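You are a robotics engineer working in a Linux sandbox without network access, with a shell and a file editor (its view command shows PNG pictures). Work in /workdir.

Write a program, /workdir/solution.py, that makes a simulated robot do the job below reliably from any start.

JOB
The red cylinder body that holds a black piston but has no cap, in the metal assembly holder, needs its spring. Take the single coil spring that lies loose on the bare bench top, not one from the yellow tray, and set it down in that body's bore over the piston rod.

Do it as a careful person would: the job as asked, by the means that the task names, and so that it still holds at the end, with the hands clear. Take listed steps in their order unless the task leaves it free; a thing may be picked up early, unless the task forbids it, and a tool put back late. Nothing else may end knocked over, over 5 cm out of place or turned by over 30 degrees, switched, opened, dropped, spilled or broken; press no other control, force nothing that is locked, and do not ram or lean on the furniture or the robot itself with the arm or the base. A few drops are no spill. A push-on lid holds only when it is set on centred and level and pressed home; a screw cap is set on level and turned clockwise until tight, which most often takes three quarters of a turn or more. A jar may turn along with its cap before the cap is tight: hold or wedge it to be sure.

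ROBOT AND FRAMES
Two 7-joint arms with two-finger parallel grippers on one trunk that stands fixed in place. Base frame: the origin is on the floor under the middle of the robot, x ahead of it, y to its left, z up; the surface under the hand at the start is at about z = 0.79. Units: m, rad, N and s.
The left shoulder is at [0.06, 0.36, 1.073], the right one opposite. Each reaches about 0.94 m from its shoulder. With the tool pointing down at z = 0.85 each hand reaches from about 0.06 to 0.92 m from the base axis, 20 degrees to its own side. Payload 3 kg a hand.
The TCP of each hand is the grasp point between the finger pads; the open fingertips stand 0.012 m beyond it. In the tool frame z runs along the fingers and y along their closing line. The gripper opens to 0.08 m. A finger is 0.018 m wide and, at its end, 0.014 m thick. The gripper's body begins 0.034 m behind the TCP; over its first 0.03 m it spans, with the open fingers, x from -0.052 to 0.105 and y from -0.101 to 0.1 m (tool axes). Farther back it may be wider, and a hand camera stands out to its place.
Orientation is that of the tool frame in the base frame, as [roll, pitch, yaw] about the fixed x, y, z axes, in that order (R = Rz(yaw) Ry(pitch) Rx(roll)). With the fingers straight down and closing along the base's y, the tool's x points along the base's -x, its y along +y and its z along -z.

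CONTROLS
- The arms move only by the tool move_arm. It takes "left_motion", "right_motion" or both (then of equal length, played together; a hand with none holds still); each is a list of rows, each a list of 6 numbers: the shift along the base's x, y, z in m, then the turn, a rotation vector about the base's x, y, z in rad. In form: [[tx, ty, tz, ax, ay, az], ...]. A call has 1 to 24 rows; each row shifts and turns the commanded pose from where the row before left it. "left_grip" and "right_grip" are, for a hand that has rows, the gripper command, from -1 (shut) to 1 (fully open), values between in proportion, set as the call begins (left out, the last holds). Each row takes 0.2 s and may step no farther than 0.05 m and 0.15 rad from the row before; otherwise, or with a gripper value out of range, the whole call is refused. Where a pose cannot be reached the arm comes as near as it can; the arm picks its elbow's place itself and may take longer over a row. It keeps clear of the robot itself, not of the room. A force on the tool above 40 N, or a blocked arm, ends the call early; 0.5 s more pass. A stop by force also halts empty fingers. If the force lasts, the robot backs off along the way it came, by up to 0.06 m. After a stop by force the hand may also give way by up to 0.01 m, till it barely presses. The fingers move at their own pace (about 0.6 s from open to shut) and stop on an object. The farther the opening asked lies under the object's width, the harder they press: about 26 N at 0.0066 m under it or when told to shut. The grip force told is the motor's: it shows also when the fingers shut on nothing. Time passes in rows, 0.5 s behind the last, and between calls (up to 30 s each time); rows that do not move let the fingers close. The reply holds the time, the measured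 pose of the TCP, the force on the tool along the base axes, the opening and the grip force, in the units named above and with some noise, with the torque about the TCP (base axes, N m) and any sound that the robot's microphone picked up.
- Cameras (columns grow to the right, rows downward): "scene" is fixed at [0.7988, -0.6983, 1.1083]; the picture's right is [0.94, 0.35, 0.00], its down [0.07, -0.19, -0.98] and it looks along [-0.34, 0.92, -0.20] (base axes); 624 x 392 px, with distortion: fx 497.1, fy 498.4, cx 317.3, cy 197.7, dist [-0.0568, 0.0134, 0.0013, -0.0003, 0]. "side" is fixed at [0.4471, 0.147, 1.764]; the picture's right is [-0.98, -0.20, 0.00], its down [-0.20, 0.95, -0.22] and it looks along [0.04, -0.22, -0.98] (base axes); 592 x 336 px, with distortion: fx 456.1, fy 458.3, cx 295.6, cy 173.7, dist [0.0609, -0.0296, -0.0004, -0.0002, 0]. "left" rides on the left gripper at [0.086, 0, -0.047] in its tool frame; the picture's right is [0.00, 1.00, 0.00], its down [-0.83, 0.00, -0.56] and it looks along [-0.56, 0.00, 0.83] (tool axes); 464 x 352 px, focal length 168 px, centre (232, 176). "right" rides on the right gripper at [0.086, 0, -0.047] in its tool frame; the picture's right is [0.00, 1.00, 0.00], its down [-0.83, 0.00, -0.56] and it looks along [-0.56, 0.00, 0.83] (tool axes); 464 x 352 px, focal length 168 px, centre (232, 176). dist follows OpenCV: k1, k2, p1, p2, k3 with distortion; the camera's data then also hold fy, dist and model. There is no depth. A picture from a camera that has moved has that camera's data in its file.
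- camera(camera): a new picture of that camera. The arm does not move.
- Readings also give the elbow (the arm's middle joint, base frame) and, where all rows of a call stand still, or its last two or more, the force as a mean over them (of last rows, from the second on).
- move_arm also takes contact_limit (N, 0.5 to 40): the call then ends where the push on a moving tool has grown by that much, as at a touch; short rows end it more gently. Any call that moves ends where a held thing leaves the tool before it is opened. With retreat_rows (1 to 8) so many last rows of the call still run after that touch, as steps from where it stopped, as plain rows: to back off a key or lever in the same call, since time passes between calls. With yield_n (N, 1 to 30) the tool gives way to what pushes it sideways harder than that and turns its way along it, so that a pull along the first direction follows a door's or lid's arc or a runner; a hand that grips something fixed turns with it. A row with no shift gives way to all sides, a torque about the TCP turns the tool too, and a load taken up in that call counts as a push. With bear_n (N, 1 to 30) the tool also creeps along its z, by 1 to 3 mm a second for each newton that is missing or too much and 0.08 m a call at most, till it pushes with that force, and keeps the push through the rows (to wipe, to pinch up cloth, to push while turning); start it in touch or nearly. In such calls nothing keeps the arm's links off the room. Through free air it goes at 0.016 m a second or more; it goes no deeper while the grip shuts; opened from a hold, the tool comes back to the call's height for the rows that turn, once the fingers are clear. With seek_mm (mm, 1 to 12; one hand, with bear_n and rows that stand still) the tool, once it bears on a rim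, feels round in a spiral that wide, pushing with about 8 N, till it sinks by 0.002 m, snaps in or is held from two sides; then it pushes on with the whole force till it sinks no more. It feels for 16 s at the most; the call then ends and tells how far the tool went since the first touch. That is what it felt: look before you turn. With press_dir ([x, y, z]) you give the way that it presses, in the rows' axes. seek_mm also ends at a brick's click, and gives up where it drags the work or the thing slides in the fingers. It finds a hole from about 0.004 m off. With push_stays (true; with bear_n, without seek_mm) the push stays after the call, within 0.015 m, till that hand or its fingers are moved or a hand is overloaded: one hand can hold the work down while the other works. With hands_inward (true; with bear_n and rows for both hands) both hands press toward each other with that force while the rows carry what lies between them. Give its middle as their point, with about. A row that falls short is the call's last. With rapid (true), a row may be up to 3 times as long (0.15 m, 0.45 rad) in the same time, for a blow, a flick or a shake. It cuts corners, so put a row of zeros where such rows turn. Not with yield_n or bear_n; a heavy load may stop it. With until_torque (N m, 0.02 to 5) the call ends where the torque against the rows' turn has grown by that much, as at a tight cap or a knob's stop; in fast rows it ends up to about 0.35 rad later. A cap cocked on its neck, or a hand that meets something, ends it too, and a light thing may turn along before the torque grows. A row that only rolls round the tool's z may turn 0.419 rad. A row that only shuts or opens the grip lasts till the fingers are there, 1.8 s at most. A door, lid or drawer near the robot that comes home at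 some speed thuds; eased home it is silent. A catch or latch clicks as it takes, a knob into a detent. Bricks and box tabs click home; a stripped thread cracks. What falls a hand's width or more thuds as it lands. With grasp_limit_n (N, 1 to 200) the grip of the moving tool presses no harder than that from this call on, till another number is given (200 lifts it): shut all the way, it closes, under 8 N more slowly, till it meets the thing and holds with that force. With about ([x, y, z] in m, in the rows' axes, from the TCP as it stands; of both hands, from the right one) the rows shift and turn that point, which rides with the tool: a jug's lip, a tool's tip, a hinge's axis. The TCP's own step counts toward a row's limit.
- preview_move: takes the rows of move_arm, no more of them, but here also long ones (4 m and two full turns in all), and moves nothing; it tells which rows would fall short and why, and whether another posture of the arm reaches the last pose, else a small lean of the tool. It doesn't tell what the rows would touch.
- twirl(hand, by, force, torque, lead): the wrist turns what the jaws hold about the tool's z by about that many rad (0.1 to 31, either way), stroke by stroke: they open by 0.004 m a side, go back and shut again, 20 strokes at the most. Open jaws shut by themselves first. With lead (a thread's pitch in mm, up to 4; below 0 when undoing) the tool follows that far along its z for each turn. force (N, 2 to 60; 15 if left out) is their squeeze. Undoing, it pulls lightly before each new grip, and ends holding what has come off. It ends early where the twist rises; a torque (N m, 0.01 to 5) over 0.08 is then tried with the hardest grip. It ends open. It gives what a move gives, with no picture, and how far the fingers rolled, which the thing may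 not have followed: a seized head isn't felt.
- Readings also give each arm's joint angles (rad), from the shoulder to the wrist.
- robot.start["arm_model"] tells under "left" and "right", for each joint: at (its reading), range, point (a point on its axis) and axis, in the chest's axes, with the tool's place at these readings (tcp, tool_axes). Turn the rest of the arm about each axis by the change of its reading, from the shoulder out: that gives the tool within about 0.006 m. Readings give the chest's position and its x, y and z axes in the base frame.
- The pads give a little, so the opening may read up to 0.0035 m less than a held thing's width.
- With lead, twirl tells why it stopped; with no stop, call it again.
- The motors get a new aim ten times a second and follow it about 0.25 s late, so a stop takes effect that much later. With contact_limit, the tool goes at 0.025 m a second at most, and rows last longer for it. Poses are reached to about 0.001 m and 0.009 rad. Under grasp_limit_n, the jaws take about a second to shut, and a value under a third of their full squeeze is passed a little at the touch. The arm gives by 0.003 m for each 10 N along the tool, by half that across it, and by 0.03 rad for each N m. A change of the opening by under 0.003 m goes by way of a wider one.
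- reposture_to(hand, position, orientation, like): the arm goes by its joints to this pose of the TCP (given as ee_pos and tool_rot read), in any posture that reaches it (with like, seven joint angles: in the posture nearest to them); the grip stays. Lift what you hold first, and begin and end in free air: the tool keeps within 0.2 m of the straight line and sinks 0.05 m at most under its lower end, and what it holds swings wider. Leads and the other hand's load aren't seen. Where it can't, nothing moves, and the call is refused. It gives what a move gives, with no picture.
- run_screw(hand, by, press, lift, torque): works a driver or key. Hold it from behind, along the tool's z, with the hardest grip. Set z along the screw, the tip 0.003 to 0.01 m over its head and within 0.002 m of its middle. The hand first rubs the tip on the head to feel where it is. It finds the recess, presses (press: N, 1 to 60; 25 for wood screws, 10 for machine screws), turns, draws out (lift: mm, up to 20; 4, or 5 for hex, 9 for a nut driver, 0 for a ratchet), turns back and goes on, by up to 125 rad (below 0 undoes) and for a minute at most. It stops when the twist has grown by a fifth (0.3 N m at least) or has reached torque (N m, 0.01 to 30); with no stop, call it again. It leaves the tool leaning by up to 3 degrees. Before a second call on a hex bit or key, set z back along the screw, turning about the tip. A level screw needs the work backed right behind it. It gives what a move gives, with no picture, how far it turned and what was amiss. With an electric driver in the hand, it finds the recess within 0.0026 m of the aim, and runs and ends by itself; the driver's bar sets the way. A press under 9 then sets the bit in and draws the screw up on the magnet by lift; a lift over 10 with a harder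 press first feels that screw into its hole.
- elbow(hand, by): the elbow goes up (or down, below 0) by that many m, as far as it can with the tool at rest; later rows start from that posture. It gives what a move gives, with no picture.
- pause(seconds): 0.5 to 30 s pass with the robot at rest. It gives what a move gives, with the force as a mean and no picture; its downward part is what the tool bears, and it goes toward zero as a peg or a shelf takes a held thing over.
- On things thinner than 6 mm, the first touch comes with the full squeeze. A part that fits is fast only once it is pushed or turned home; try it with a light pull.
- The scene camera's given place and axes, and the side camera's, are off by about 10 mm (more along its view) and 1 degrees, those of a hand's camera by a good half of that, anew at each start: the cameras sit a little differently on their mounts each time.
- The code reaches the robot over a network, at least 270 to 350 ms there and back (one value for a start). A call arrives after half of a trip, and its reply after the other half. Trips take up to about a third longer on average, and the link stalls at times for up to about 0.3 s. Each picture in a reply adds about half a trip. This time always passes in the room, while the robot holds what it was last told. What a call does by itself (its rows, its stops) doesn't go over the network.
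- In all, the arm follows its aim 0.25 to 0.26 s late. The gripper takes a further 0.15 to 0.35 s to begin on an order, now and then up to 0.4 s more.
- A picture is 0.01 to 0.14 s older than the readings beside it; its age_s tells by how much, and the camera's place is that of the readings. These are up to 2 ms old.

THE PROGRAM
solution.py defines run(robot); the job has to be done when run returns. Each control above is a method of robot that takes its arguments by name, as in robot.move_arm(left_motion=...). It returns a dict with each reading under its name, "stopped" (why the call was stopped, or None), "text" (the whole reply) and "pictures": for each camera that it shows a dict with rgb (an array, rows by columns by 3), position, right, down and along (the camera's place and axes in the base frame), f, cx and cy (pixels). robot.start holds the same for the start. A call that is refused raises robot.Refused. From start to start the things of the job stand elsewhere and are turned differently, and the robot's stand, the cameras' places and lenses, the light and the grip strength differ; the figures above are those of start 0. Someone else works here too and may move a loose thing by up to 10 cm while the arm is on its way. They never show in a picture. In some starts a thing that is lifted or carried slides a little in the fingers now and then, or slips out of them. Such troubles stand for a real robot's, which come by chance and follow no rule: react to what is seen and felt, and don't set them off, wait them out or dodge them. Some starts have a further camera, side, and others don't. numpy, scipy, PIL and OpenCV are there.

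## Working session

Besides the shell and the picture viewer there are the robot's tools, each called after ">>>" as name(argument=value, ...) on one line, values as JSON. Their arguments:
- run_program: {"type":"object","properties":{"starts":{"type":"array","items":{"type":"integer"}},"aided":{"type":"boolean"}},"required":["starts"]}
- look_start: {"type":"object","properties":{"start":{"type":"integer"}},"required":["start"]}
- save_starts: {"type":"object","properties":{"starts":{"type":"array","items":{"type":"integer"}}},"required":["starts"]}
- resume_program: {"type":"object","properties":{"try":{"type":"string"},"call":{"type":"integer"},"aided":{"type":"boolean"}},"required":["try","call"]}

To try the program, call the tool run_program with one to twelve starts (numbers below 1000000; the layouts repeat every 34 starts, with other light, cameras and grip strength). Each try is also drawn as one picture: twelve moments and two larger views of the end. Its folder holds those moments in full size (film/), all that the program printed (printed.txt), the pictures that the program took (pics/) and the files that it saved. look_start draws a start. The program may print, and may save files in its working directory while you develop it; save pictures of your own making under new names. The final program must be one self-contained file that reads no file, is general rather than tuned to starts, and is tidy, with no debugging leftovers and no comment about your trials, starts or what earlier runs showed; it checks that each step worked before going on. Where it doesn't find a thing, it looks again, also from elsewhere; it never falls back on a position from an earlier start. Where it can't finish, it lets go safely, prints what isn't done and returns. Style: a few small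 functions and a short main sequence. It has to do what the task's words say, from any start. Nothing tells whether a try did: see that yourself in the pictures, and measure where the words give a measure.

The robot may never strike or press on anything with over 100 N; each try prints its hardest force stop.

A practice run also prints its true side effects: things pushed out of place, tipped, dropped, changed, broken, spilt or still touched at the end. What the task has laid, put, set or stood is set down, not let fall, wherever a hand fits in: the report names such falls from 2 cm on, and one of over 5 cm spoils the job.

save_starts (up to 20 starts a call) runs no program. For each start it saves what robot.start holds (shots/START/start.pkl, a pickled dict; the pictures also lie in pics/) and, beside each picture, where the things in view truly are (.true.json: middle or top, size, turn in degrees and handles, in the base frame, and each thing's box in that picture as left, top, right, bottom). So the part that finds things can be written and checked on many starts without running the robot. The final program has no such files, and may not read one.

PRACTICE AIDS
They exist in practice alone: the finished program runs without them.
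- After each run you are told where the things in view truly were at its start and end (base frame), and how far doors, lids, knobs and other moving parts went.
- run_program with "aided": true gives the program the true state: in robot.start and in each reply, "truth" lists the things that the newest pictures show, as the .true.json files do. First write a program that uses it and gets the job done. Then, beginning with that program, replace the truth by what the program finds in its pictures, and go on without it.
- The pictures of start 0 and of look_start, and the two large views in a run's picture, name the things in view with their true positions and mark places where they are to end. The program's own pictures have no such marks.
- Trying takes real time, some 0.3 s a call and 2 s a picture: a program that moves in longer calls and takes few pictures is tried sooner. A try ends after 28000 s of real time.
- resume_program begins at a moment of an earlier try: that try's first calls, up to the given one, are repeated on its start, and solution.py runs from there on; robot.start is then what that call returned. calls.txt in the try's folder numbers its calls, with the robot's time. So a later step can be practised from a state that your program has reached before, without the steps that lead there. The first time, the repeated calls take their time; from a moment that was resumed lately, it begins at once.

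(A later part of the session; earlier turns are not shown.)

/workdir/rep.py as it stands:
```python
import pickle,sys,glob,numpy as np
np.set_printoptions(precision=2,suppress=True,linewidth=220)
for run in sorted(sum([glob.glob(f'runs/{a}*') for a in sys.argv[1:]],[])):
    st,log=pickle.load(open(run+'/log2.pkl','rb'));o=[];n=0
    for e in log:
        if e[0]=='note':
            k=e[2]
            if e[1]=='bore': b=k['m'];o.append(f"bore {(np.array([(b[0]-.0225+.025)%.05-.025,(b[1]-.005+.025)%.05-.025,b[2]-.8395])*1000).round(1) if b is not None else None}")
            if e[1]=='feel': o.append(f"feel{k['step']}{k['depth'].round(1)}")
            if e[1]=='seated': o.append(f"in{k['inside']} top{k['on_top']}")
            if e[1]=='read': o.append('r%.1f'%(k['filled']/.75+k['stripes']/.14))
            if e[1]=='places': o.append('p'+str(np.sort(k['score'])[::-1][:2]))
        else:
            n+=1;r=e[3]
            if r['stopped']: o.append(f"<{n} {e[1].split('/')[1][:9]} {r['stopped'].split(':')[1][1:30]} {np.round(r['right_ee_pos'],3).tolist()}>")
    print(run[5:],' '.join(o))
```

>>> run_program(starts=[32,33,36,65,43,51,56,49,57,55,40,46], aided=true)

```text
start 32: the program ran to its end; ended at 88 s after 59 calls; force stops 0; side effects: none; picture: runs/016_start32/film.png
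truly, at the start (base frame, m): coil spring middle [0.555, 0.022, 0.798], turned -61.0 degrees; holder body bore top [0.872, -0.095, 0.82], turned -90.0 degrees; wide-bore cylinder body middle [0.731, 0.268, 0.972], turned 10.0 degrees; workpiece pallet middle [0.785, 0.3, 0.947], turned -90.0 degrees; cap feed button middle [0.64, -0.595, 0.84], slid to -0.0 (shut 0.0, open 0.004); belt switch middle [0.703, -0.595, 0.849], turned to 0.0 degrees (shut -50.0, open 50.0); fallen cylinder cap middle [0.766, -0.162, 0.795], turned -70.0 degrees; workpiece pallet middle [0.958, 0.3, 0.947], turned -90.0 degrees; spring feed button middle [0.64, -0.647, 0.84], slid to -0.0 (shut 0.0, open 0.004); spring shuttle middle [0.905, -0.314, 0.81], slid to 0.0 (shut 0.0, open 0.069); air valve middle [0.703, -0.659, 0.849], turned to 90.0 degrees (shut 0.0, open 90.0)
truly, at the end (base frame, m): coil spring middle [0.872, -0.096, 0.832], turned -41.0 degrees; holder body bore top [0.872, -0.095, 0.82], turned -90.0 degrees; fallen cylinder cap middle [0.766, -0.162, 0.795], turned -70.0 degrees; wide-bore cylinder body middle [0.872, -0.095, 0.829], turned -75.0 degrees; wide piston middle [0.872, -0.095, 0.831], turned -90.0 degrees; spring shuttle middle [0.905, -0.314, 0.81], slid to 0.0 (shut 0.0, open 0.069); right clamp knob middle [0.97, 0.142, 0.805], turned to 0.0 degrees (shut 0.0, open 90.0); cylinder cap middle [1.073, -0.354, 0.914], turned -154.0 degrees; cylinder cap middle [1.073, -0.353, 0.904], turned 169.0 degrees; cylinder cap middle [1.073, -0.354, 0.894], turned 132.0 degrees; cylinder cap middle [1.073, -0.353, 0.865], turned 21.0 degrees; left clamp knob middle [0.963, 0.193, 0.805], turned to 0.0 degrees (shut 0.0, open 90.0); wide-bore cylinder body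 middle [0.731, 0.268, 0.972], turned 10.0 degrees; workpiece pallet middle [0.785, 0.3, 0.947], turned -90.0 degrees; cap pusher middle [1.073, -0.425, 0.835], slid to 0.0 (shut 0.0, open 0.07)
truly, parts that move: cap feed button slides from 0 (shut) to 4 (open) mm: -0 at the start, -0 to -0 on the way, -0 at the end; belt switch turns from -50 (shut) to 50 (open) degrees: 0 at the start, 0 to 0 on the way, 0 at the end; spring feed button slides from 0 (shut) to 4 (open) mm: -0 at the start, -0 to -0 on the way, -0 at the end; spring shuttle slides from 0 (shut) to 69 (open) mm: 0 at the start, 0 to 0 on the way, 0 at the end; air valve turns from 0 (shut) to 90 (open) degrees: 90 at the start, 90 to 90 on the way, 90 at the end; right clamp knob turns from 0 (shut) to 90 (open) degrees: 0 at the start, 0 to 0 on the way, 0 at the end; left clamp knob turns from 0 (shut) to 90 (open) degrees: 0 at the start, 0 to 0 on the way, 0 at the end; cap pusher slides from 0 (shut) to 70 (open) mm: 0 at the start, 0 to 0 on the way, 0 at the end
Done: the spring sits in the bore, over the piston rod.

start 33: the program ran to its end; ended at 76 s after 54 calls; force stops 0; side effects: none; picture: runs/016_start33/film.png
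truly, at the start (base frame, m): coil spring middle [0.443, 0.075, 0.798], turned -73.0 degrees; holder body bore top [0.773, 0.005, 0.82], turned -90.0 degrees; wide-bore cylinder body middle [0.631, 0.368, 0.972], turned 10.0 degrees; workpiece pallet middle [0.685, 0.4, 0.947], turned -90.0 degrees; fallen cylinder cap middle [0.666, -0.062, 0.795], turned -70.0 degrees; spring shuttle middle [0.805, -0.214, 0.81], slid to 0.0 (shut 0.0, open 0.069); belt switch middle [0.603, -0.495, 0.849], turned to 0.0 degrees (shut -50.0, open 50.0); cap feed button middle [0.54, -0.495, 0.84], slid to -0.0 (shut 0.0, open 0.004); wide-bore cylinder body middle [0.773, 0.005, 0.829], turned -75.0 degrees; wide piston middle [0.773, 0.005, 0.831], turned -90.0 degrees; spring feed button middle [0.54, -0.547, 0.84], slid to -0.0 (shut 0.0, open 0.004); workpiece pallet middle [0.858, 0.4, 0.947], turned -90.0 degrees; air valve middle [0.603, -0.559, 0.849], turned to 90.0 degrees (shut 0.0, open 90.0)
truly, at the end (base frame, m): coil spring middle [0.773, 0.005, 0.832], turned -47.0 degrees; holder body bore top [0.773, 0.005, 0.82], turned -90.0 degrees; wide-bore cylinder body middle [0.773, 0.005, 0.829], turned -75.0 degrees; wide piston middle [0.773, 0.005, 0.831], turned -90.0 degrees; fallen cylinder cap middle [0.666, -0.062, 0.795], turned -70.0 degrees; spring shuttle middle [0.805, -0.214, 0.81], slid to 0.0 (shut 0.0, open 0.069); right clamp knob middle [0.87, 0.242, 0.805], turned to 0.0 degrees (shut 0.0, open 90.0); cylinder cap middle [0.973, -0.253, 0.914], turned -154.0 degrees; cylinder cap middle [0.973, -0.253, 0.904], turned 169.0 degrees; cylinder cap middle [0.973, -0.253, 0.894], turned 132.0 degrees; cylinder cap middle [0.973, -0.253, 0.884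], turned 95.0 degrees; cylinder cap middle [0.973, -0.253, 0.874], turned 58.0 degrees; cylinder cap middle [0.973, -0.253, 0.865], turned 21.0 degrees; cylinder cap middle [0.973, -0.253, 0.855], turned -16.0 degrees; wide-bore cylinder body middle [0.631, 0.368, 0.972], turned 10.0 degrees; left clamp knob middle [0.863, 0.293, 0.805], turned to 0.0 degrees (shut 0.0, open 90.0)
truly, parts that move: spring shuttle slides from 0 (shut) to 69 (open) mm: 0 at the start, 0 to 0 on the way, 0 at the end; belt switch turns from -50 (shut) to 50 (open) degrees: 0 at the start, 0 to 0 on the way, 0 at the end; cap feed button slides from 0 (shut) to 4 (open) mm: -0 at the start, -0 to -0 on the way, -0 at the end; spring feed button slides from 0 (shut) to 4 (open) mm: -0 at the start, -0 to -0 on the way, -0 at the end; air valve turns from 0 (shut) to 90 (open) degrees: 90 at the start, 90 to 90 on the way, 90 at the end; cap pusher slides from 0 (shut) to 70 (open) mm: 0 at the start, 0 to 0 on the way, 0 at the end; right clamp knob turns from 0 (shut) to 90 (open) degrees: 0 at the start, 0 to 0 on the way, 0 at the end; left clamp knob turns from 0 (shut) to 90 (open) degrees: 0 at the start, 0 to 0 on the way, 0 at the end
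Done: the spring sits in the bore, over the piston rod.

start 36: the program ran to its end; ended at 120 s after 86 calls; force stops 0; side effects: none; picture: runs/016_start36/film.png
truly, at the start (base frame, m): coil spring middle [0.512, -0.059, 0.798], turned -2.0 degrees; holder body bore top [0.822, -0.045, 0.82], turned -90.0 degrees; wide-bore cylinder body middle [0.681, 0.318, 0.972], turned 10.0 degrees; workpiece pallet middle [0.735, 0.35, 0.947], turned -90.0 degrees; fallen cylinder cap middle [0.716, -0.112, 0.795], turned -70.0 degrees; workpiece pallet middle [0.908, 0.35, 0.947], turned -90.0 degrees; cap feed button middle [0.59, -0.545, 0.84], slid to -0.0 (shut 0.0, open 0.004)
truly, at the end (base frame, m): coil spring middle [0.822, -0.044, 0.832], turned 37.0 degrees; holder body bore top [0.823, -0.045, 0.82], turned -90.0 degrees; wide-bore cylinder body middle [0.823, -0.045, 0.829], turned -75.0 degrees; wide piston middle [0.823, -0.045, 0.831], turned -90.0 degrees; fallen cylinder cap middle [0.716, -0.112, 0.795], turned -70.0 degrees; spring shuttle middle [0.855, -0.264, 0.81], slid to 0.0 (shut 0.0, open 0.069); right clamp knob middle [0.92, 0.192, 0.805], turned to 0.0 degrees (shut 0.0, open 90.0); cylinder cap middle [1.023, -0.304, 0.914], turned -154.0 degrees; cylinder cap middle [1.023, -0.303, 0.904], turned 169.0 degrees; cylinder cap middle [1.023, -0.304, 0.894], turned 132.0 degrees; cylinder cap middle [1.023, -0.303, 0.884], turned 95.0 degrees; left clamp knob middle [0.913, 0.243, 0.805], turned to 0.0 degrees (shut 0.0, open 90.0); wide-bore cylinder body middle [0.681, 0.318, 0.972], turned 10.0 degrees; workpiece pallet middle [0.735, 0.35, 0.947], turned -90.0 degrees; cap pusher middle [1.023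, -0.375, 0.835], slid to 0.0 (shut 0.0, open 0.07)
truly, parts that move: cap feed button slides from 0 (shut) to 4 (open) mm: -0 at the start, -0 to -0 on the way, -0 at the end; spring shuttle slides from 0 (shut) to 69 (open) mm: 0 at the start, 0 to 0 on the way, 0 at the end; right clamp knob turns from 0 (shut) to 90 (open) degrees: 0 at the start, 0 to 0 on the way, 0 at the end; left clamp knob turns from 0 (shut) to 90 (open) degrees: 0 at the start, 0 to 0 on the way, 0 at the end; cap pusher slides from 0 (shut) to 70 (open) mm: 0 at the start, 0 to 0 on the way, 0 at the end
Starting over: the spring left the fingers
Done: the spring sits in the bore, over the piston rod.

start 65: the program ran to its end; ended at 80 s after 55 calls; force stops 0; side effects: none; picture: runs/016_start65/film.png
truly, at the start (base frame, m): coil spring middle [0.584, -0.121, 0.798], turned -122.0 degrees; holder body bore top [0.872, -0.045, 0.82], turned -90.0 degrees; wide-bore cylinder body middle [0.731, 0.318, 0.972], turned 10.0 degrees; workpiece pallet middle [0.785, 0.35, 0.947], turned -90.0 degrees; workpiece pallet middle [0.958, 0.35, 0.947], turned -90.0 degrees; cap feed button middle [0.64, -0.545, 0.84], slid to -0.0 (shut 0.0, open 0.004); belt switch middle [0.703, -0.545, 0.849], turned to 0.0 degrees (shut -50.0, open 50.0); fallen cylinder cap middle [0.766, -0.112, 0.795], turned -70.0 degrees; wide-bore cylinder body middle [0.872, -0.045, 0.829], turned -75.0 degrees; wide piston middle [0.872, -0.045, 0.831], turned -90.0 degrees; spring feed button middle [0.64, -0.597, 0.84], slid to -0.0 (shut 0.0, open 0.004); left clamp knob middle [0.963, 0.243, 0.805], turned to 0.0 degrees (shut 0.0, open 90.0); right clamp knob middle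 [0.97, 0.192, 0.805], turned to 0.0 degrees (shut 0.0, open 90.0)
truly, at the end (base frame, m): coil spring middle [0.872, -0.046, 0.832], turned -100.0 degrees; holder body bore top [0.872, -0.045, 0.82], turned -90.0 degrees; wide-bore cylinder body middle [0.872, -0.045, 0.829], turned -75.0 degrees; wide piston middle [0.872, -0.045, 0.831], turned -90.0 degrees; fallen cylinder cap middle [0.766, -0.112, 0.795], turned -70.0 degrees; spring shuttle middle [0.905, -0.264, 0.81], slid to 0.0 (shut 0.0, open 0.069); right clamp knob middle [0.97, 0.192, 0.805], turned to 0.0 degrees (shut 0.0, open 90.0); cylinder cap middle [1.073, -0.304, 0.914], turned -154.0 degrees; cylinder cap middle [1.073, -0.303, 0.904], turned 169.0 degrees; cylinder cap middle [1.073, -0.304, 0.894], turned 132.0 degrees; cylinder cap middle [1.073, -0.303, 0.884], turned 95.0 degrees; cylinder cap middle [1.073, -0.304, 0.874], turned 58.0 degrees; cylinder cap middle [1.073, -0.303, 0.865], turned 21.0 degrees; cylinder cap middle [1.073, -0.304, 0.855], turned -16.0 degrees; left clamp knob middle [0.963, 0.243, 0.805], turned to 0.0 degrees (shut 0.0, open 90.0); wide-bore cylinder body middle [0.731, 0.318, 0.972], turned 10.0 degrees
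truly, parts that move: cap feed button slides from 0 (shut) to 4 (open) mm: -0 at the start, -0 to -0 on the way, -0 at the end; belt switch turns from -50 (shut) to 50 (open) degrees: 0 at the start, 0 to 0 on the way, 0 at the end; spring feed button slides from 0 (shut) to 4 (open) mm: -0 at the start, -0 to -0 on the way, -0 at the end; left clamp knob turns from 0 (shut) to 90 (open) degrees: 0 at the start, 0 to 0 on the way, 0 at the end; right clamp knob turns from 0 (shut) to 90 (open) degrees: 0 at the start, 0 to 0 on the way, 0 at the end; air valve turns from 0 (shut) to 90 (open) degrees: 90 at the start, 90 to 90 on the way, 90 at the end; spring shuttle slides from 0 (shut) to 69 (open) mm: 0 at the start, 0 to 0 on the way, 0 at the end
Done: the spring sits in the bore, over the piston rod.

start 43: the program ran to its end; ended at 212 s after 150 calls; force stops 0; side effects: none; picture: runs/016_start43/film.png
truly, at the start (base frame, m): coil spring middle [0.418, -0.142, 0.798], turned 80.0 degrees; holder body bore top [0.872, -0.045, 0.82], turned -90.0 degrees; wide-bore cylinder body middle [0.731, 0.318, 0.972], turned 10.0 degrees; workpiece pallet middle [0.785, 0.35, 0.947], turned -90.0 degrees; cap feed button middle [0.64, -0.545, 0.84], slid to -0.0 (shut 0.0, open 0.004); belt switch middle [0.703, -0.545, 0.849], turned to 0.0 degrees (shut -50.0, open 50.0); spring feed button middle [0.64, -0.597, 0.84], slid to -0.0 (shut 0.0, open 0.004); air valve middle [0.703, -0.609, 0.849], turned to 90.0 degrees (shut 0.0, open 90.0); fallen cylinder cap middle [0.766, -0.112, 0.795], turned -70.0 degrees; test button middle [0.64, -0.649, 0.84], slid to -0.0 (shut 0.0, open 0.004); wide-bore cylinder body middle [0.872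, -0.045, 0.829], turned -75.0 degrees; wide piston middle [0.872, -0.045, 0.831], turned -90.0 degrees
truly, at the end (base frame, m): coil spring middle [0.873, -0.045, 0.832], turned 33.0 degrees; holder body bore top [0.872, -0.045, 0.82], turned -90.0 degrees; wide-bore cylinder body middle [0.872, -0.045, 0.829], turned -75.0 degrees; wide piston middle [0.872, -0.044, 0.831], turned -90.0 degrees; fallen cylinder cap middle [0.766, -0.112, 0.795], turned -70.0 degrees; spring shuttle middle [0.905, -0.264, 0.81], slid to 0.0 (shut 0.0, open 0.069); right clamp knob middle [0.97, 0.192, 0.805], turned to 0.0 degrees (shut 0.0, open 90.0); cylinder cap middle [1.073, -0.304, 0.914], turned -154.0 degrees; cylinder cap middle [1.073, -0.303, 0.904], turned 169.0 degrees; cylinder cap middle [1.073, -0.304, 0.894], turned 132.0 degrees; cylinder cap middle [1.073, -0.303, 0.884], turned 95.0 degrees; left clamp knob middle [0.963, 0.243, 0.805], turned to 0.0 degrees (shut 0.0, open 90.0); wide-bore cylinder body middle [0.731, 0.318, 0.972], turned 10.0 degrees; workpiece pallet middle [0.785, 0.35, 0.947], turned -90.0 degrees; cap pusher middle [1.073, -0.375, 0.835], slid to 0.0 (shut 0.0, open 0.07)
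truly, parts that move: cap feed button slides from 0 (shut) to 4 (open) mm: -0 at the start, -0 to -0 on the way, -0 at the end; belt switch turns from -50 (shut) to 50 (open) degrees: 0 at the start, 0 to 0 on the way, 0 at the end; spring feed button slides from 0 (shut) to 4 (open) mm: -0 at the start, -0 to -0 on the way, -0 at the end; air valve turns from 0 (shut) to 90 (open) degrees: 90 at the start, 90 to 90 on the way, 90 at the end; test button slides from 0 (shut) to 4 (open) mm: -0 at the start, -0 to -0 on the way, -0 at the end; spring shuttle slides from 0 (shut) to 69 (open) mm: 0 at the start, 0 to 0 on the way, 0 at the end; right clamp knob turns from 0 (shut) to 90 (open) degrees: 0 at the start, 0 to 0 on the way, 0 at the end; left clamp knob turns from 0 (shut) to 90 (open) degrees: 0 at the start, 0 to 0 on the way, 0 at the end
Starting over: the spring did not go into the bore
Done: the spring sits in the bore, over the piston rod.

start 51: the program ran to its end; ended at 100 s after 69 calls; force stops 0; side effects: none; picture: runs/016_start51/film.png
truly, at the start (base frame, m): coil spring middle [0.402, -0.316, 0.798], turned -46.0 degrees; holder body bore top [0.872, -0.045, 0.82], turned -90.0 degrees; wide-bore cylinder body middle [0.731, 0.318, 0.972], turned 10.0 degrees; cap feed button middle [0.64, -0.545, 0.84], slid to -0.0 (shut 0.0, open 0.004); belt switch middle [0.703, -0.545, 0.849], turned to 0.0 degrees (shut -50.0, open 50.0); spring feed button middle [0.64, -0.597, 0.84], slid to -0.0 (shut 0.0, open 0.004); air valve middle [0.703, -0.609, 0.849], turned to 90.0 degrees (shut 0.0, open 90.0); test button middle [0.64, -0.649, 0.84], slid to -0.0 (shut 0.0, open 0.004); workpiece pallet middle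 [0.784, 0.35, 0.947], turned -90.0 degrees; main switch middle [0.703, -0.673, 0.849], turned to 90.0 degrees (shut 0.0, open 90.0); reset button middle [0.64, -0.701, 0.84], slid to -0.0 (shut 0.0, open 0.004); fallen cylinder cap middle [0.766, -0.112, 0.795], turned -70.0 degrees
truly, at the end (base frame, m): coil spring middle [0.872, -0.045, 0.832], turned 39.0 degrees; holder body bore top [0.873, -0.044, 0.82], turned -90.0 degrees; wide-bore cylinder body middle [0.873, -0.044, 0.829], turned -75.0 degrees; wide piston middle [0.873, -0.044, 0.831], turned -90.0 degrees; fallen cylinder cap middle [0.766, -0.112, 0.795], turned -70.0 degrees; spring shuttle middle [0.905, -0.264, 0.81], slid to 0.0 (shut 0.0, open 0.069); right clamp knob middle [0.97, 0.192, 0.805], turned to 0.0 degrees (shut 0.0, open 90.0); cylinder cap middle [1.073, -0.303, 0.914], turned -154.0 degrees; cylinder cap middle [1.073, -0.303, 0.904], turned 169.0 degrees; cylinder cap middle [1.073, -0.303, 0.894], turned 132.0 degrees; cylinder cap middle [1.073, -0.303, 0.884], turned 95.0 degrees; cylinder cap middle [1.073, -0.303, 0.874], turned 58.0 degrees; cylinder cap middle [1.073, -0.303, 0.835], turned -90.0 degrees; left clamp knob middle [0.963, 0.243, 0.805], turned to 0.0 degrees (shut 0.0, open 90.0); wide-bore cylinder body middle [0.731, 0.318, 0.972], turned 10.0 degrees; workpiece pallet middle [0.784, 0.35, 0.947], turned -90.0 degrees
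truly, parts that move: cap feed button slides from 0 (shut) to 4 (open) mm: -0 at the start, -0 to -0 on the way, -0 at the end; belt switch turns from -50 (shut) to 50 (open) degrees: 0 at the start, 0 to 0 on the way, 0 at the end; spring feed button slides from 0 (shut) to 4 (open) mm: -0 at the start, -0 to -0 on the way, -0 at the end; air valve turns from 0 (shut) to 90 (open) degrees: 90 at the start, 90 to 90 on the way, 90 at the end; test button slides from 0 (shut) to 4 (open) mm: -0 at the start, -0 to -0 on the way, -0 at the end; main switch turns from 0 (shut) to 90 (open) degrees: 90 at the start, 90 to 90 on the way, 90 at the end; reset button slides from 0 (shut) to 4 (open) mm: -0 at the start, -0 to -0 on the way, -0 at the end; spring shuttle slides from 0 (shut) to 69 (open) mm: 0 at the start, 0 to 0 on the way, 0 at the end
Done: the spring sits in the bore, over the piston rod.

start 56: the program ran to its end; ended at 80 s after 56 calls; force stops 0; side effects: none; picture: runs/016_start56/film.png
truly, at the start (base frame, m): coil spring middle [0.501, 0.079, 0.798], turned -33.0 degrees; holder body bore top [0.822, -0.045, 0.82], turned -90.0 degrees; wide-bore cylinder body middle [0.681, 0.318, 0.972], turned 10.0 degrees; workpiece pallet middle [0.735, 0.35, 0.947], turned -90.0 degrees; fallen cylinder cap middle [0.716, -0.112, 0.795], turned -70.0 degrees; workpiece pallet middle [0.908, 0.35, 0.947], turned -90.0 degrees; wide-bore cylinder body middle [0.822, -0.045, 0.829], turned -75.0 degrees; wide piston middle [0.822, -0.045, 0.831], turned -90.0 degrees; spring shuttle middle [0.855, -0.264, 0.81], slid to 0.0 (shut 0.0, open 0.069); cap feed button middle [0.59, -0.545, 0.84], slid to -0.0 (shut 0.0, open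 0.004); belt switch middle [0.653, -0.545, 0.849], turned to 0.0 degrees (shut -50.0, open 50.0)
truly, at the end (base frame, m): coil spring middle [0.824, -0.045, 0.832], turned -10.0 degrees; holder body bore top [0.823, -0.045, 0.82], turned -90.0 degrees; fallen cylinder cap middle [0.716, -0.112, 0.795], turned -70.0 degrees; wide piston middle [0.822, -0.044, 0.831], turned -90.0 degrees; wide-bore cylinder body middle [0.823, -0.045, 0.829], turned -75.0 degrees; spring shuttle middle [0.855, -0.264, 0.81], slid to 0.0 (shut 0.0, open 0.069); right clamp knob middle [0.92, 0.192, 0.805], turned to 0.0 degrees (shut 0.0, open 90.0); cylinder cap middle [1.023, -0.304, 0.914], turned -154.0 degrees; cylinder cap middle [1.023, -0.303, 0.904], turned 169.0 degrees; cylinder cap middle [1.023, -0.304, 0.894], turned 132.0 degrees; left clamp knob middle [0.913, 0.243, 0.805], turned to 0.0 degrees (shut 0.0, open 90.0); wide-bore cylinder body middle [0.681, 0.318, 0.972], turned 10.0 degrees; workpiece pallet middle [0.735, 0.35, 0.947], turned -90.0 degrees; cap pusher middle [1.023, -0.375, 0.835], slid to 0.0 (shut 0.0, open 0.07)
truly, parts that move: spring shuttle slides from 0 (shut) to 69 (open) mm: 0 at the start, 0 to 0 on the way, 0 at the end; cap feed button slides from 0 (shut) to 4 (open) mm: -0 at the start, -0 to -0 on the way, -0 at the end; belt switch turns from -50 (shut) to 50 (open) degrees: 0 at the start, 0 to 0 on the way, 0 at the end; right clamp knob turns from 0 (shut) to 90 (open) degrees: 0 at the start, 0 to 0 on the way, 0 at the end; left clamp knob turns from 0 (shut) to 90 (open) degrees: 0 at the start, 0 to 0 on the way, 0 at the end; cap pusher slides from 0 (shut) to 70 (open) mm: 0 at the start, 0 to 0 on the way, 0 at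 the end; station cabinet left door turns from 0 (shut) to 88 (open) degrees: 0 at the start, 0 to 0 on the way, 0 at the end
Done: the spring sits in the bore, over the piston rod.

start 49: the program ran to its end; ended at 96 s after 63 calls; force stops 0; side effects: none; picture: runs/016_start49/film.png
truly, at the start (base frame, m): coil spring middle [0.513, 0.116, 0.798], turned -30.0 degrees; holder body bore top [0.822, -0.045, 0.82], turned -90.0 degrees; wide-bore cylinder body middle [0.681, 0.318, 0.972], turned 10.0 degrees; fallen cylinder cap middle [0.716, -0.112, 0.795], turned -70.0 degrees; spring shuttle middle [0.855, -0.264, 0.81], slid to 0.0 (shut 0.0, open 0.069); belt switch middle [0.653, -0.545, 0.849], turned to 0.0 degrees (shut -50.0, open 50.0); workpiece pallet middle [0.734, 0.35, 0.947], turned -90.0 degrees; cap feed button middle [0.59, -0.545, 0.84], slid to -0.0 (shut 0.0, open 0.004); wide-bore cylinder body middle [0.822, -0.045, 0.829], turned -75.0 degrees; wide piston middle [0.823, -0.045, 0.831], turned -90.0 degrees; spring feed button middle [0.59, -0.597, 0.84], slid to -0.0 (shut 0.0, open 0.004); air valve middle [0.653, -0.609, 0.849], turned to 90.0 degrees (shut 0.0, open 90.0); cylinder cap middle [1.023, -0.303, 0.914], turned -154.0 degrees; cylinder cap middle [1.023, -0.303, 0.904], turned 169.0 degrees; cylinder cap middle [1.023, -0.303, 0.894], turned 132.0 degrees; test button middle [0.59, -0.649, 0.84], slid to -0.0 (shut 0.0, open 0.004)
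truly, at the end (base frame, m): coil spring middle [0.824, -0.044, 0.832], turned -15.0 degrees; holder body bore top [0.823, -0.044, 0.82], turned -90.0 degrees; wide-bore cylinder body middle [0.823, -0.044, 0.829], turned -75.0 degrees; wide piston middle [0.823, -0.044, 0.831], turned -90.0 degrees; fallen cylinder cap middle [0.716, -0.112, 0.795], turned -70.0 degrees; spring shuttle middle [0.855, -0.264, 0.81], slid to 0.0 (shut 0.0, open 0.069); right clamp knob middle [0.92, 0.192, 0.805], turned to 0.0 degrees (shut 0.0, open 90.0); cylinder cap middle [1.023, -0.303, 0.914], turned -154.0 degrees; cylinder cap middle [1.023, -0.303, 0.904], turned 169.0 degrees; cylinder cap middle [1.023, -0.303, 0.894], turned 132.0 degrees; left clamp knob middle [0.913, 0.243, 0.805], turned to 0.0 degrees (shut 0.0, open 90.0); wide-bore cylinder body middle [0.681, 0.318, 0.972], turned 10.0 degrees; cap pusher middle [1.023, -0.374, 0.835], slid to 0.0 (shut 0.0, open 0.07); workpiece pallet middle [0.734, 0.35, 0.947], turned -90.0 degrees
truly, parts that move: spring shuttle slides from 0 (shut) to 69 (open) mm: 0 at the start, 0 to 0 on the way, 0 at the end; belt switch turns from -50 (shut) to 50 (open) degrees: 0 at the start, 0 to 0 on the way, 0 at the end; cap feed button slides from 0 (shut) to 4 (open) mm: -0 at the start, -0 to -0 on the way, -0 at the end; spring feed button slides from 0 (shut) to 4 (open) mm: -0 at the start, -0 to -0 on the way, -0 at the end; air valve turns from 0 (shut) to 90 (open) degrees: 90 at the start, 90 to 90 on the way, 90 at the end; test button slides from 0 (shut) to 4 (open) mm: -0 at the start, -0 to -0 on the way, -0 at the end; right clamp knob turns from 0 (shut) to 90 (open) degrees: 0 at the start, 0 to 0 on the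 way, 0 at the end; left clamp knob turns from 0 (shut) to 90 (open) degrees: 0 at the start, 0 to 0 on the way, 0 at the end
Done: the spring sits in the bore, over the piston rod.

start 57: the program ran to its end; ended at 86 s after 63 calls; force stops 0; side effects: none; picture: runs/016_start57/film.png
truly, at the start (base frame, m): coil spring middle [0.31, -0.031, 0.798], turned 151.0 degrees; holder body bore top [0.822, -0.045, 0.82], turned -90.0 degrees; wide-bore cylinder body middle [0.681, 0.318, 0.972], turned 10.0 degrees; workpiece pallet middle [0.735, 0.35, 0.947], turned -90.0 degrees; workpiece pallet middle [0.908, 0.35, 0.947], turned -90.0 degrees; cap feed button middle [0.59, -0.545, 0.84], slid to -0.0 (shut 0.0, open 0.004); belt switch middle [0.653, -0.545, 0.849], turned to 0.0 degrees (shut -50.0, open 50.0); spring feed button middle [0.59, -0.597, 0.84], slid to -0.0 (shut 0.0, open 0.004); left clamp knob middle [0.913, 0.243, 0.805], turned to 0.0 degrees (shut 0.0, open 90.0); right clamp knob middle [0.92, 0.192, 0.805], turned to 0.0 degrees (shut 0.0, open 90.0); fallen cylinder cap middle [0.716, -0.112, 0.795], turned -70.0 degrees; air valve middle [0.653, -0.609, 0.849], turned to 90.0 degrees (shut 0.0, open 90.0); wide-bore cylinder body middle [0.822, -0.045, 0.829], turned -75.0 degrees; wide piston middle [0.822, -0.045, 0.831], turned -90.0 degrees; test button middle [0.59, -0.649, 0.84], slid to -0.0 (shut 0.0, open 0.004)
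truly, at the end (base frame, m): coil spring middle [0.824, -0.044, 0.832], turned -129.0 degrees; holder body bore top [0.822, -0.045, 0.82], turned -90.0 degrees; fallen cylinder cap middle [0.716, -0.112, 0.795], turned -70.0 degrees; wide-bore cylinder body middle [0.822, -0.045, 0.829], turned -75.0 degrees; wide piston middle [0.822, -0.045, 0.831], turned -90.0 degrees; spring shuttle middle [0.855, -0.264, 0.81], slid to 0.0 (shut 0.0, open 0.069); right clamp knob middle [0.92, 0.192, 0.805], turned to 0.0 degrees (shut 0.0, open 90.0); cylinder cap middle [1.023, -0.304, 0.914], turned -154.0 degrees; cylinder cap middle [1.023, -0.303, 0.904], turned 169.0 degrees; cylinder cap middle [1.023, -0.304, 0.894], turned 132.0 degrees; cylinder cap middle [1.023, -0.303, 0.884], turned 95.0 degrees; cylinder cap middle [1.023, -0.304, 0.874], turned 58.0 degrees; left clamp knob middle [0.913, 0.243, 0.805], turned to 0.0 degrees (shut 0.0, open 90.0); wide-bore cylinder body middle [0.681, 0.318, 0.972], turned 10.0 degrees; cap pusher middle [1.023, -0.375, 0.835], slid to 0.0 (shut 0.0, open 0.07); workpiece pallet middle [0.735, 0.35, 0.947], turned -90.0 degrees
truly, parts that move: cap feed button slides from 0 (shut) to 4 (open) mm: -0 at the start, -0 to -0 on the way, -0 at the end; belt switch turns from -50 (shut) to 50 (open) degrees: 0 at the start, 0 to 0 on the way, 0 at the end; spring feed button slides from 0 (shut) to 4 (open) mm: -0 at the start, -0 to -0 on the way, -0 at the end; left clamp knob turns from 0 (shut) to 90 (open) degrees: 0 at the start, 0 to 0 on the way, 0 at the end; right clamp knob turns from 0 (shut) to 90 (open) degrees: 0 at the start, 0 to 0 on the way, 0 at the end; air valve turns from 0 (shut) to 90 (open) degrees: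 90 at the start, 90 to 90 on the way, 90 at the end; test button slides from 0 (shut) to 4 (open) mm: -0 at the start, -0 to -0 on the way, -0 at the end; spring shuttle slides from 0 (shut) to 69 (open) mm: 0 at the start, 0 to 0 on the way, 0 at the end
Done: the spring sits in the bore, over the piston rod.

start 55: the program ran to its end; ended at 84 s after 61 calls; force stops 0; side effects: none; picture: runs/016_start55/film.png
truly, at the start (base frame, m): coil spring middle [0.289, 0.033, 0.798], turned -70.0 degrees; holder body bore top [0.822, -0.045, 0.82], turned -90.0 degrees; wide-bore cylinder body middle [0.681, 0.318, 0.972], turned 10.0 degrees; workpiece pallet middle [0.734, 0.35, 0.947], turned -90.0 degrees; workpiece pallet middle [0.908, 0.35, 0.947], turned -90.0 degrees; fallen cylinder cap middle [0.716, -0.112, 0.795], turned -70.0 degrees; left clamp knob middle [0.913, 0.243, 0.805], turned to 0.0 degrees (shut 0.0, open 90.0)
truly, at the end (base frame, m): coil spring middle [0.822, -0.046, 0.832], turned 6.0 degrees; holder body bore top [0.822, -0.045, 0.82], turned -90.0 degrees; fallen cylinder cap middle [0.716, -0.112, 0.795], turned -70.0 degrees; wide-bore cylinder body middle [0.822, -0.045, 0.829], turned -75.0 degrees; wide piston middle [0.823, -0.045, 0.831], turned -90.0 degrees; spring shuttle middle [0.855, -0.264, 0.81], slid to 0.0 (shut 0.0, open 0.069); right clamp knob middle [0.92, 0.192, 0.805], turned to 0.0 degrees (shut 0.0, open 90.0); cylinder cap middle [1.023, -0.303, 0.914], turned -154.0 degrees; cylinder cap middle [1.023, -0.303, 0.904], turned 169.0 degrees; cylinder cap middle [1.023, -0.303, 0.894], turned 132.0 degrees; left clamp knob middle [0.913, 0.243, 0.805], turned to 0.0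 degrees (shut 0.0, open 90.0); wide-bore cylinder body middle [0.681, 0.318, 0.972], turned 10.0 degrees; cap pusher middle [1.023, -0.374, 0.835], slid to 0.0 (shut 0.0, open 0.07); workpiece pallet middle [0.734, 0.35, 0.947], turned -90.0 degrees
truly, parts that move: left clamp knob turns from 0 (shut) to 90 (open) degrees: 0 at the start, 0 to 0 on the way, 0 at the end; spring shuttle slides from 0 (shut) to 69 (open) mm: 0 at the start, 0 to 0 on the way, 0 at the end; right clamp knob turns from 0 (shut) to 90 (open) degrees: 0 at the start, 0 to 0 on the way, 0 at the end; cap pusher slides from 0 (shut) to 70 (open) mm: 0 at the start, 0 to 0 on the way, 0 at the end
Done: the spring sits in the bore, over the piston rod.

start 40: the program ran to its end; ended at 88 s after 57 calls; force stops 0; side effects: none; picture: runs/016_start40/film.png
truly, at the start (base frame, m): coil spring middle [0.535, 0.076, 0.798], turned 106.0 degrees; holder body bore top [0.872, -0.045, 0.82], turned -90.0 degrees; wide-bore cylinder body middle [0.731, 0.318, 0.972], turned 10.0 degrees; workpiece pallet middle [0.785, 0.35, 0.947], turned -90.0 degrees; workpiece pallet middle [0.958, 0.35, 0.947], turned -90.0 degrees; fallen cylinder cap middle [0.766, -0.112, 0.795], turned -70.0 degrees; left clamp knob middle [0.963, 0.243, 0.805], turned to 0.0 degrees (shut 0.0, open 90.0)
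truly, at the end (base frame, m): coil spring middle [0.873, -0.044, 0.832], turned 130.0 degrees; holder body bore top [0.873, -0.045, 0.82], turned -90.0 degrees; wide-bore cylinder body middle [0.873, -0.045, 0.829], turned -75.0 degrees; wide piston middle [0.873, -0.045, 0.831], turned -90.0 degrees; fallen cylinder cap middle [0.766, -0.112, 0.795], turned -70.0 degrees; spring shuttle middle [0.905, -0.264, 0.81], slid to 0.0 (shut 0.0, open 0.069); right clamp knob middle [0.97, 0.192, 0.805], turned to 0.0 degrees (shut 0.0, open 90.0); cylinder cap middle [1.073, -0.304, 0.914], turned -154.0 degrees; cylinder cap middle [1.073, -0.303, 0.904], turned 169.0 degrees; cylinder cap middle [1.073, -0.304, 0.894], turned 132.0 degrees; cylinder cap middle [1.073, -0.303, 0.884], turned 95.0 degrees; left clamp knob middle [0.963, 0.243, 0.805], turned to 0.0 degrees (shut 0.0, open 90.0); wide-bore cylinder body middle [0.731, 0.318, 0.972], turned 10.0 degrees; cap pusher middle [1.073, -0.375, 0.835], slid to 0.0 (shut 0.0, open 0.07); workpiece pallet middle [0.785, 0.35, 0.947], turned -90.0 degrees
truly, parts that move: left clamp knob turns from 0 (shut) to 90 (open) degrees: 0 at the start, 0 to 0 on the way, 0 at the end; spring shuttle slides from 0 (shut) to 69 (open) mm: 0 at the start, 0 to 0 on the way, 0 at the end; right clamp knob turns from 0 (shut) to 90 (open) degrees: 0 at the start, 0 to 0 on the way, 0 at the end; cap pusher slides from 0 (shut) to 70 (open) mm: 0 at the start, 0 to 0 on the way, 0 at the end; station cabinet left door turns from 0 (shut) to 88 (open) degrees: 0 at the start, 0 to 0 on the way, 0 at the end
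Done: the spring sits in the bore, over the piston rod.

start 46: the program ran to its end; ended at 88 s after 63 calls; force stops 0; side effects: none; picture: runs/016_start46/film.png
truly, at the start (base frame, m): coil spring middle [0.518, -0.047, 0.798], turned 100.0 degrees; holder body bore top [0.822, -0.095, 0.82], turned -90.0 degrees; wide-bore cylinder body middle [0.681, 0.268, 0.972], turned 10.0 degrees; workpiece pallet middle [0.735, 0.3, 0.947], turned -90.0 degrees; fallen cylinder cap middle [0.716, -0.162, 0.795], turned -70.0 degrees; spring shuttle middle [0.855, -0.314, 0.81], slid to 0.0 (shut 0.0, open 0.069); wide-bore cylinder body middle [0.822, -0.095, 0.829], turned -75.0 degrees; wide piston middle [0.822, -0.095, 0.831], turned -90.0 degrees; workpiece pallet middle [0.908, 0.3, 0.947], turned -90.0 degrees; belt switch middle [0.653, -0.595, 0.849], turned to 0.0 degrees (shut -50.0, open 50.0); cap feed button middle [0.59, -0.595, 0.84], slid to -0.0 (shut 0.0, open 0.004)
truly, at the end (base frame, m): coil spring middle [0.823, -0.094, 0.832], turned 118.0 degrees; holder body bore top [0.822, -0.095, 0.82], turned -90.0 degrees; wide-bore cylinder body middle [0.822, -0.095, 0.829], turned -75.0 degrees; wide piston middle [0.822, -0.095, 0.831], turned -90.0 degrees; fallen cylinder cap middle [0.716, -0.162, 0.795], turned -70.0 degrees; spring shuttle middle [0.855, -0.314, 0.81], slid to 0.0 (shut 0.0, open 0.069); right clamp knob middle [0.92, 0.142, 0.805], turned to 0.0 degrees (shut 0.0, open 90.0); cylinder cap middle [1.023, -0.354, 0.914], turned -154.0 degrees; cylinder cap middle [1.023, -0.353, 0.904], turned 169.0 degrees; cylinder cap middle [1.023, -0.354, 0.894], turned 132.0 degrees; cylinder cap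 middle [1.023, -0.354, 0.835], turned -90.0 degrees; left clamp knob middle [0.913, 0.193, 0.805], turned to 0.0 degrees (shut 0.0, open 90.0); wide-bore cylinder body middle [0.681, 0.268, 0.972], turned 10.0 degrees; workpiece pallet middle [0.735, 0.3, 0.947], turned -90.0 degrees; cap pusher middle [1.023, -0.425, 0.835], slid to 0.0 (shut 0.0, open 0.07)
truly, parts that move: spring shuttle slides from 0 (shut) to 69 (open) mm: 0 at the start, 0 to 0 on the way, 0 at the end; belt switch turns from -50 (shut) to 50 (open) degrees: 0 at the start, 0 to 0 on the way, 0 at the end; cap feed button slides from 0 (shut) to 4 (open) mm: -0 at the start, -0 to -0 on the way, -0 at the end; right clamp knob turns from 0 (shut) to 90 (open) degrees: 0 at the start, 0 to 0 on the way, 0 at the end; left clamp knob turns from 0 (shut) to 90 (open) degrees: 0 at the start, 0 to 0 on the way, 0 at the end; cap pusher slides from 0 (shut) to 70 (open) mm: 0 at the start, 0 to 0 on the way, 0 at the end
Done: the spring sits in the bore, over the piston rod.
```

```bash
cd /workdir && python t20.py 016 | grep '\['; python rep.py 016 | cut -c1-420
```

```text
016_start36 2 picks 23 s [pick1 [  1.8   0.1 -88.3] tilt3 g17.0] [pick1 LOST]
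016_start32 bore [-0.3 -0.2 -0.3] p[0.58 0.19] p[0.5] r0.6 p[0.53] r0.7 feel(0, 0)[1.1 0.3 2.8] in[0.27 0.26 0.43] top[-0.02  0.02  0.04]
016_start33 bore [-0.  -0.1 -0.3] p[0.56 0.21] p[0.55] r0.7 p[0.56] r0.7 feel(0, 0)[0.  0.1 3. ] in[0.2  0.29 0.48] top[0.01 0.   0.03]
016_start36 bore [0.1 0.3 0.6] p[0.53 0.19] p[0.41] p[0.56 0.21] p[0.52] r0.5 p[0.55] r0.9 <47 bring_int the held thing left the tool; [0.514, -0.044, 0.901]> p[0.57] p[0.54] r1.2 p[0.52] r0.6 <71 bring_int the force on the tool changed [0.821, -0.044, 0.861]> feel(0, 0)[ 1.2 -1.   0.5] feel(1.6, 0)[-1.2 -1.1  2.9] in[0.23 0.43 0.56] top[-0.01  0.02  0.05]
016_start40 bore [ 0.2  0.1 -0.1] p[0.66 0.2 ] p[0.59] r0.7 p[0.61] r0.8 feel(0, 0)[-0.2  0.8  3.6] in[0.33 0.49 0.51] top[0.09 0.05 0.07]
016_start43 bore [-0.6 -0.1 -1. ] p[0.54 0.23] p[0.57] r0.5 p[0.57] r0.6 p[0.54] r0.7 <49 bring_int the force on the tool changed [0.872, -0.045, 0.857]> feel(0, 0)[-0.4 -0.1  0.5] <53 bring_int the force on the tool changed [0.873, -0.044, 0.857]> feel(1.6, 0)[-1.2 -0.9  0.6] <58 bring_int the force on the tool changed [0.87, -0.045, 0.857]> feel(-1.6, 0)[ 1.8 -0.3  0.5] <62 bring_int the force on the tool changed [
016_start46 bore [0.1 0.4 0.4] p[0.59 0.21] p[] p[0.6  0.19] p[0.56] r0.7 p[0.55] r0.4 feel(0, 0)[-0.1 -0.2  2.9] in[0.22 0.39 0.55] top[-0.01  0.06  0.07]
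016_start49 bore [ 0.2  0.6 -0.2] p[0.55 0.2 ] p[] p[0.53 0.22] p[0.5] r1.5 p[0.52] r0.8 feel(0, 0)[-0.4  0.   3.1] in[0.2  0.27 0.45] top[-0.03  0.02  0.04]
016_start51 bore [-0.5  0.3 -0.5] p[0.48 0.46] p[0.53] r0.6 p[0.55] r0.5 <50 bring_int the force on the tool changed [0.871, -0.044, 0.86]> feel(0, 0)[ 0.8 -1.1  0.5] <55 bring_int the force on the tool changed [0.874, -0.043, 0.86]> feel(1.6, 0)[-1.8 -1.8  0.5] feel(-1.6, 0)[0.7 0.1 2.7] in[0.23 0.42 0.55] top[-0.02  0.01  0.05]
016_start55 bore [-0.2  0.  -1. ] p[0.5 0.2] p[] p[0.46] p[0.51] r0.9 p[0.5] r0.5 feel(0, 0)[0.1 0.9 2.7] in[0.13 0.36 0.44] top[-0.02 -0.01  0.02]
016_start56 bore [-0.1  0.2 -0.7] p[0.61] p[0.59] r0.7 p[0.52] r0.9 feel(0, 0)[0.2 0.4 3. ] in[0.29 0.36 0.47] top[0.01 0.04 0.06]
016_start57 bore [-0.2  0.1  0. ] p[0.51 0.22] p[0.54] r0.5 p[0.51] r0.7 feel(0, 0)[-0.1  0.2  3. ] in[0.17 0.36 0.41] top[0.01 0.02 0.07]
016_start65 bore [-0.  -0.   1.1] p[0.52] p[0.51] r0.9 p[0.5] r0.6 feel(0, 0)[-0.5  0.9  4.2] in[0.18 0.25 0.41] top[-0.04 -0.02  0.02]
```

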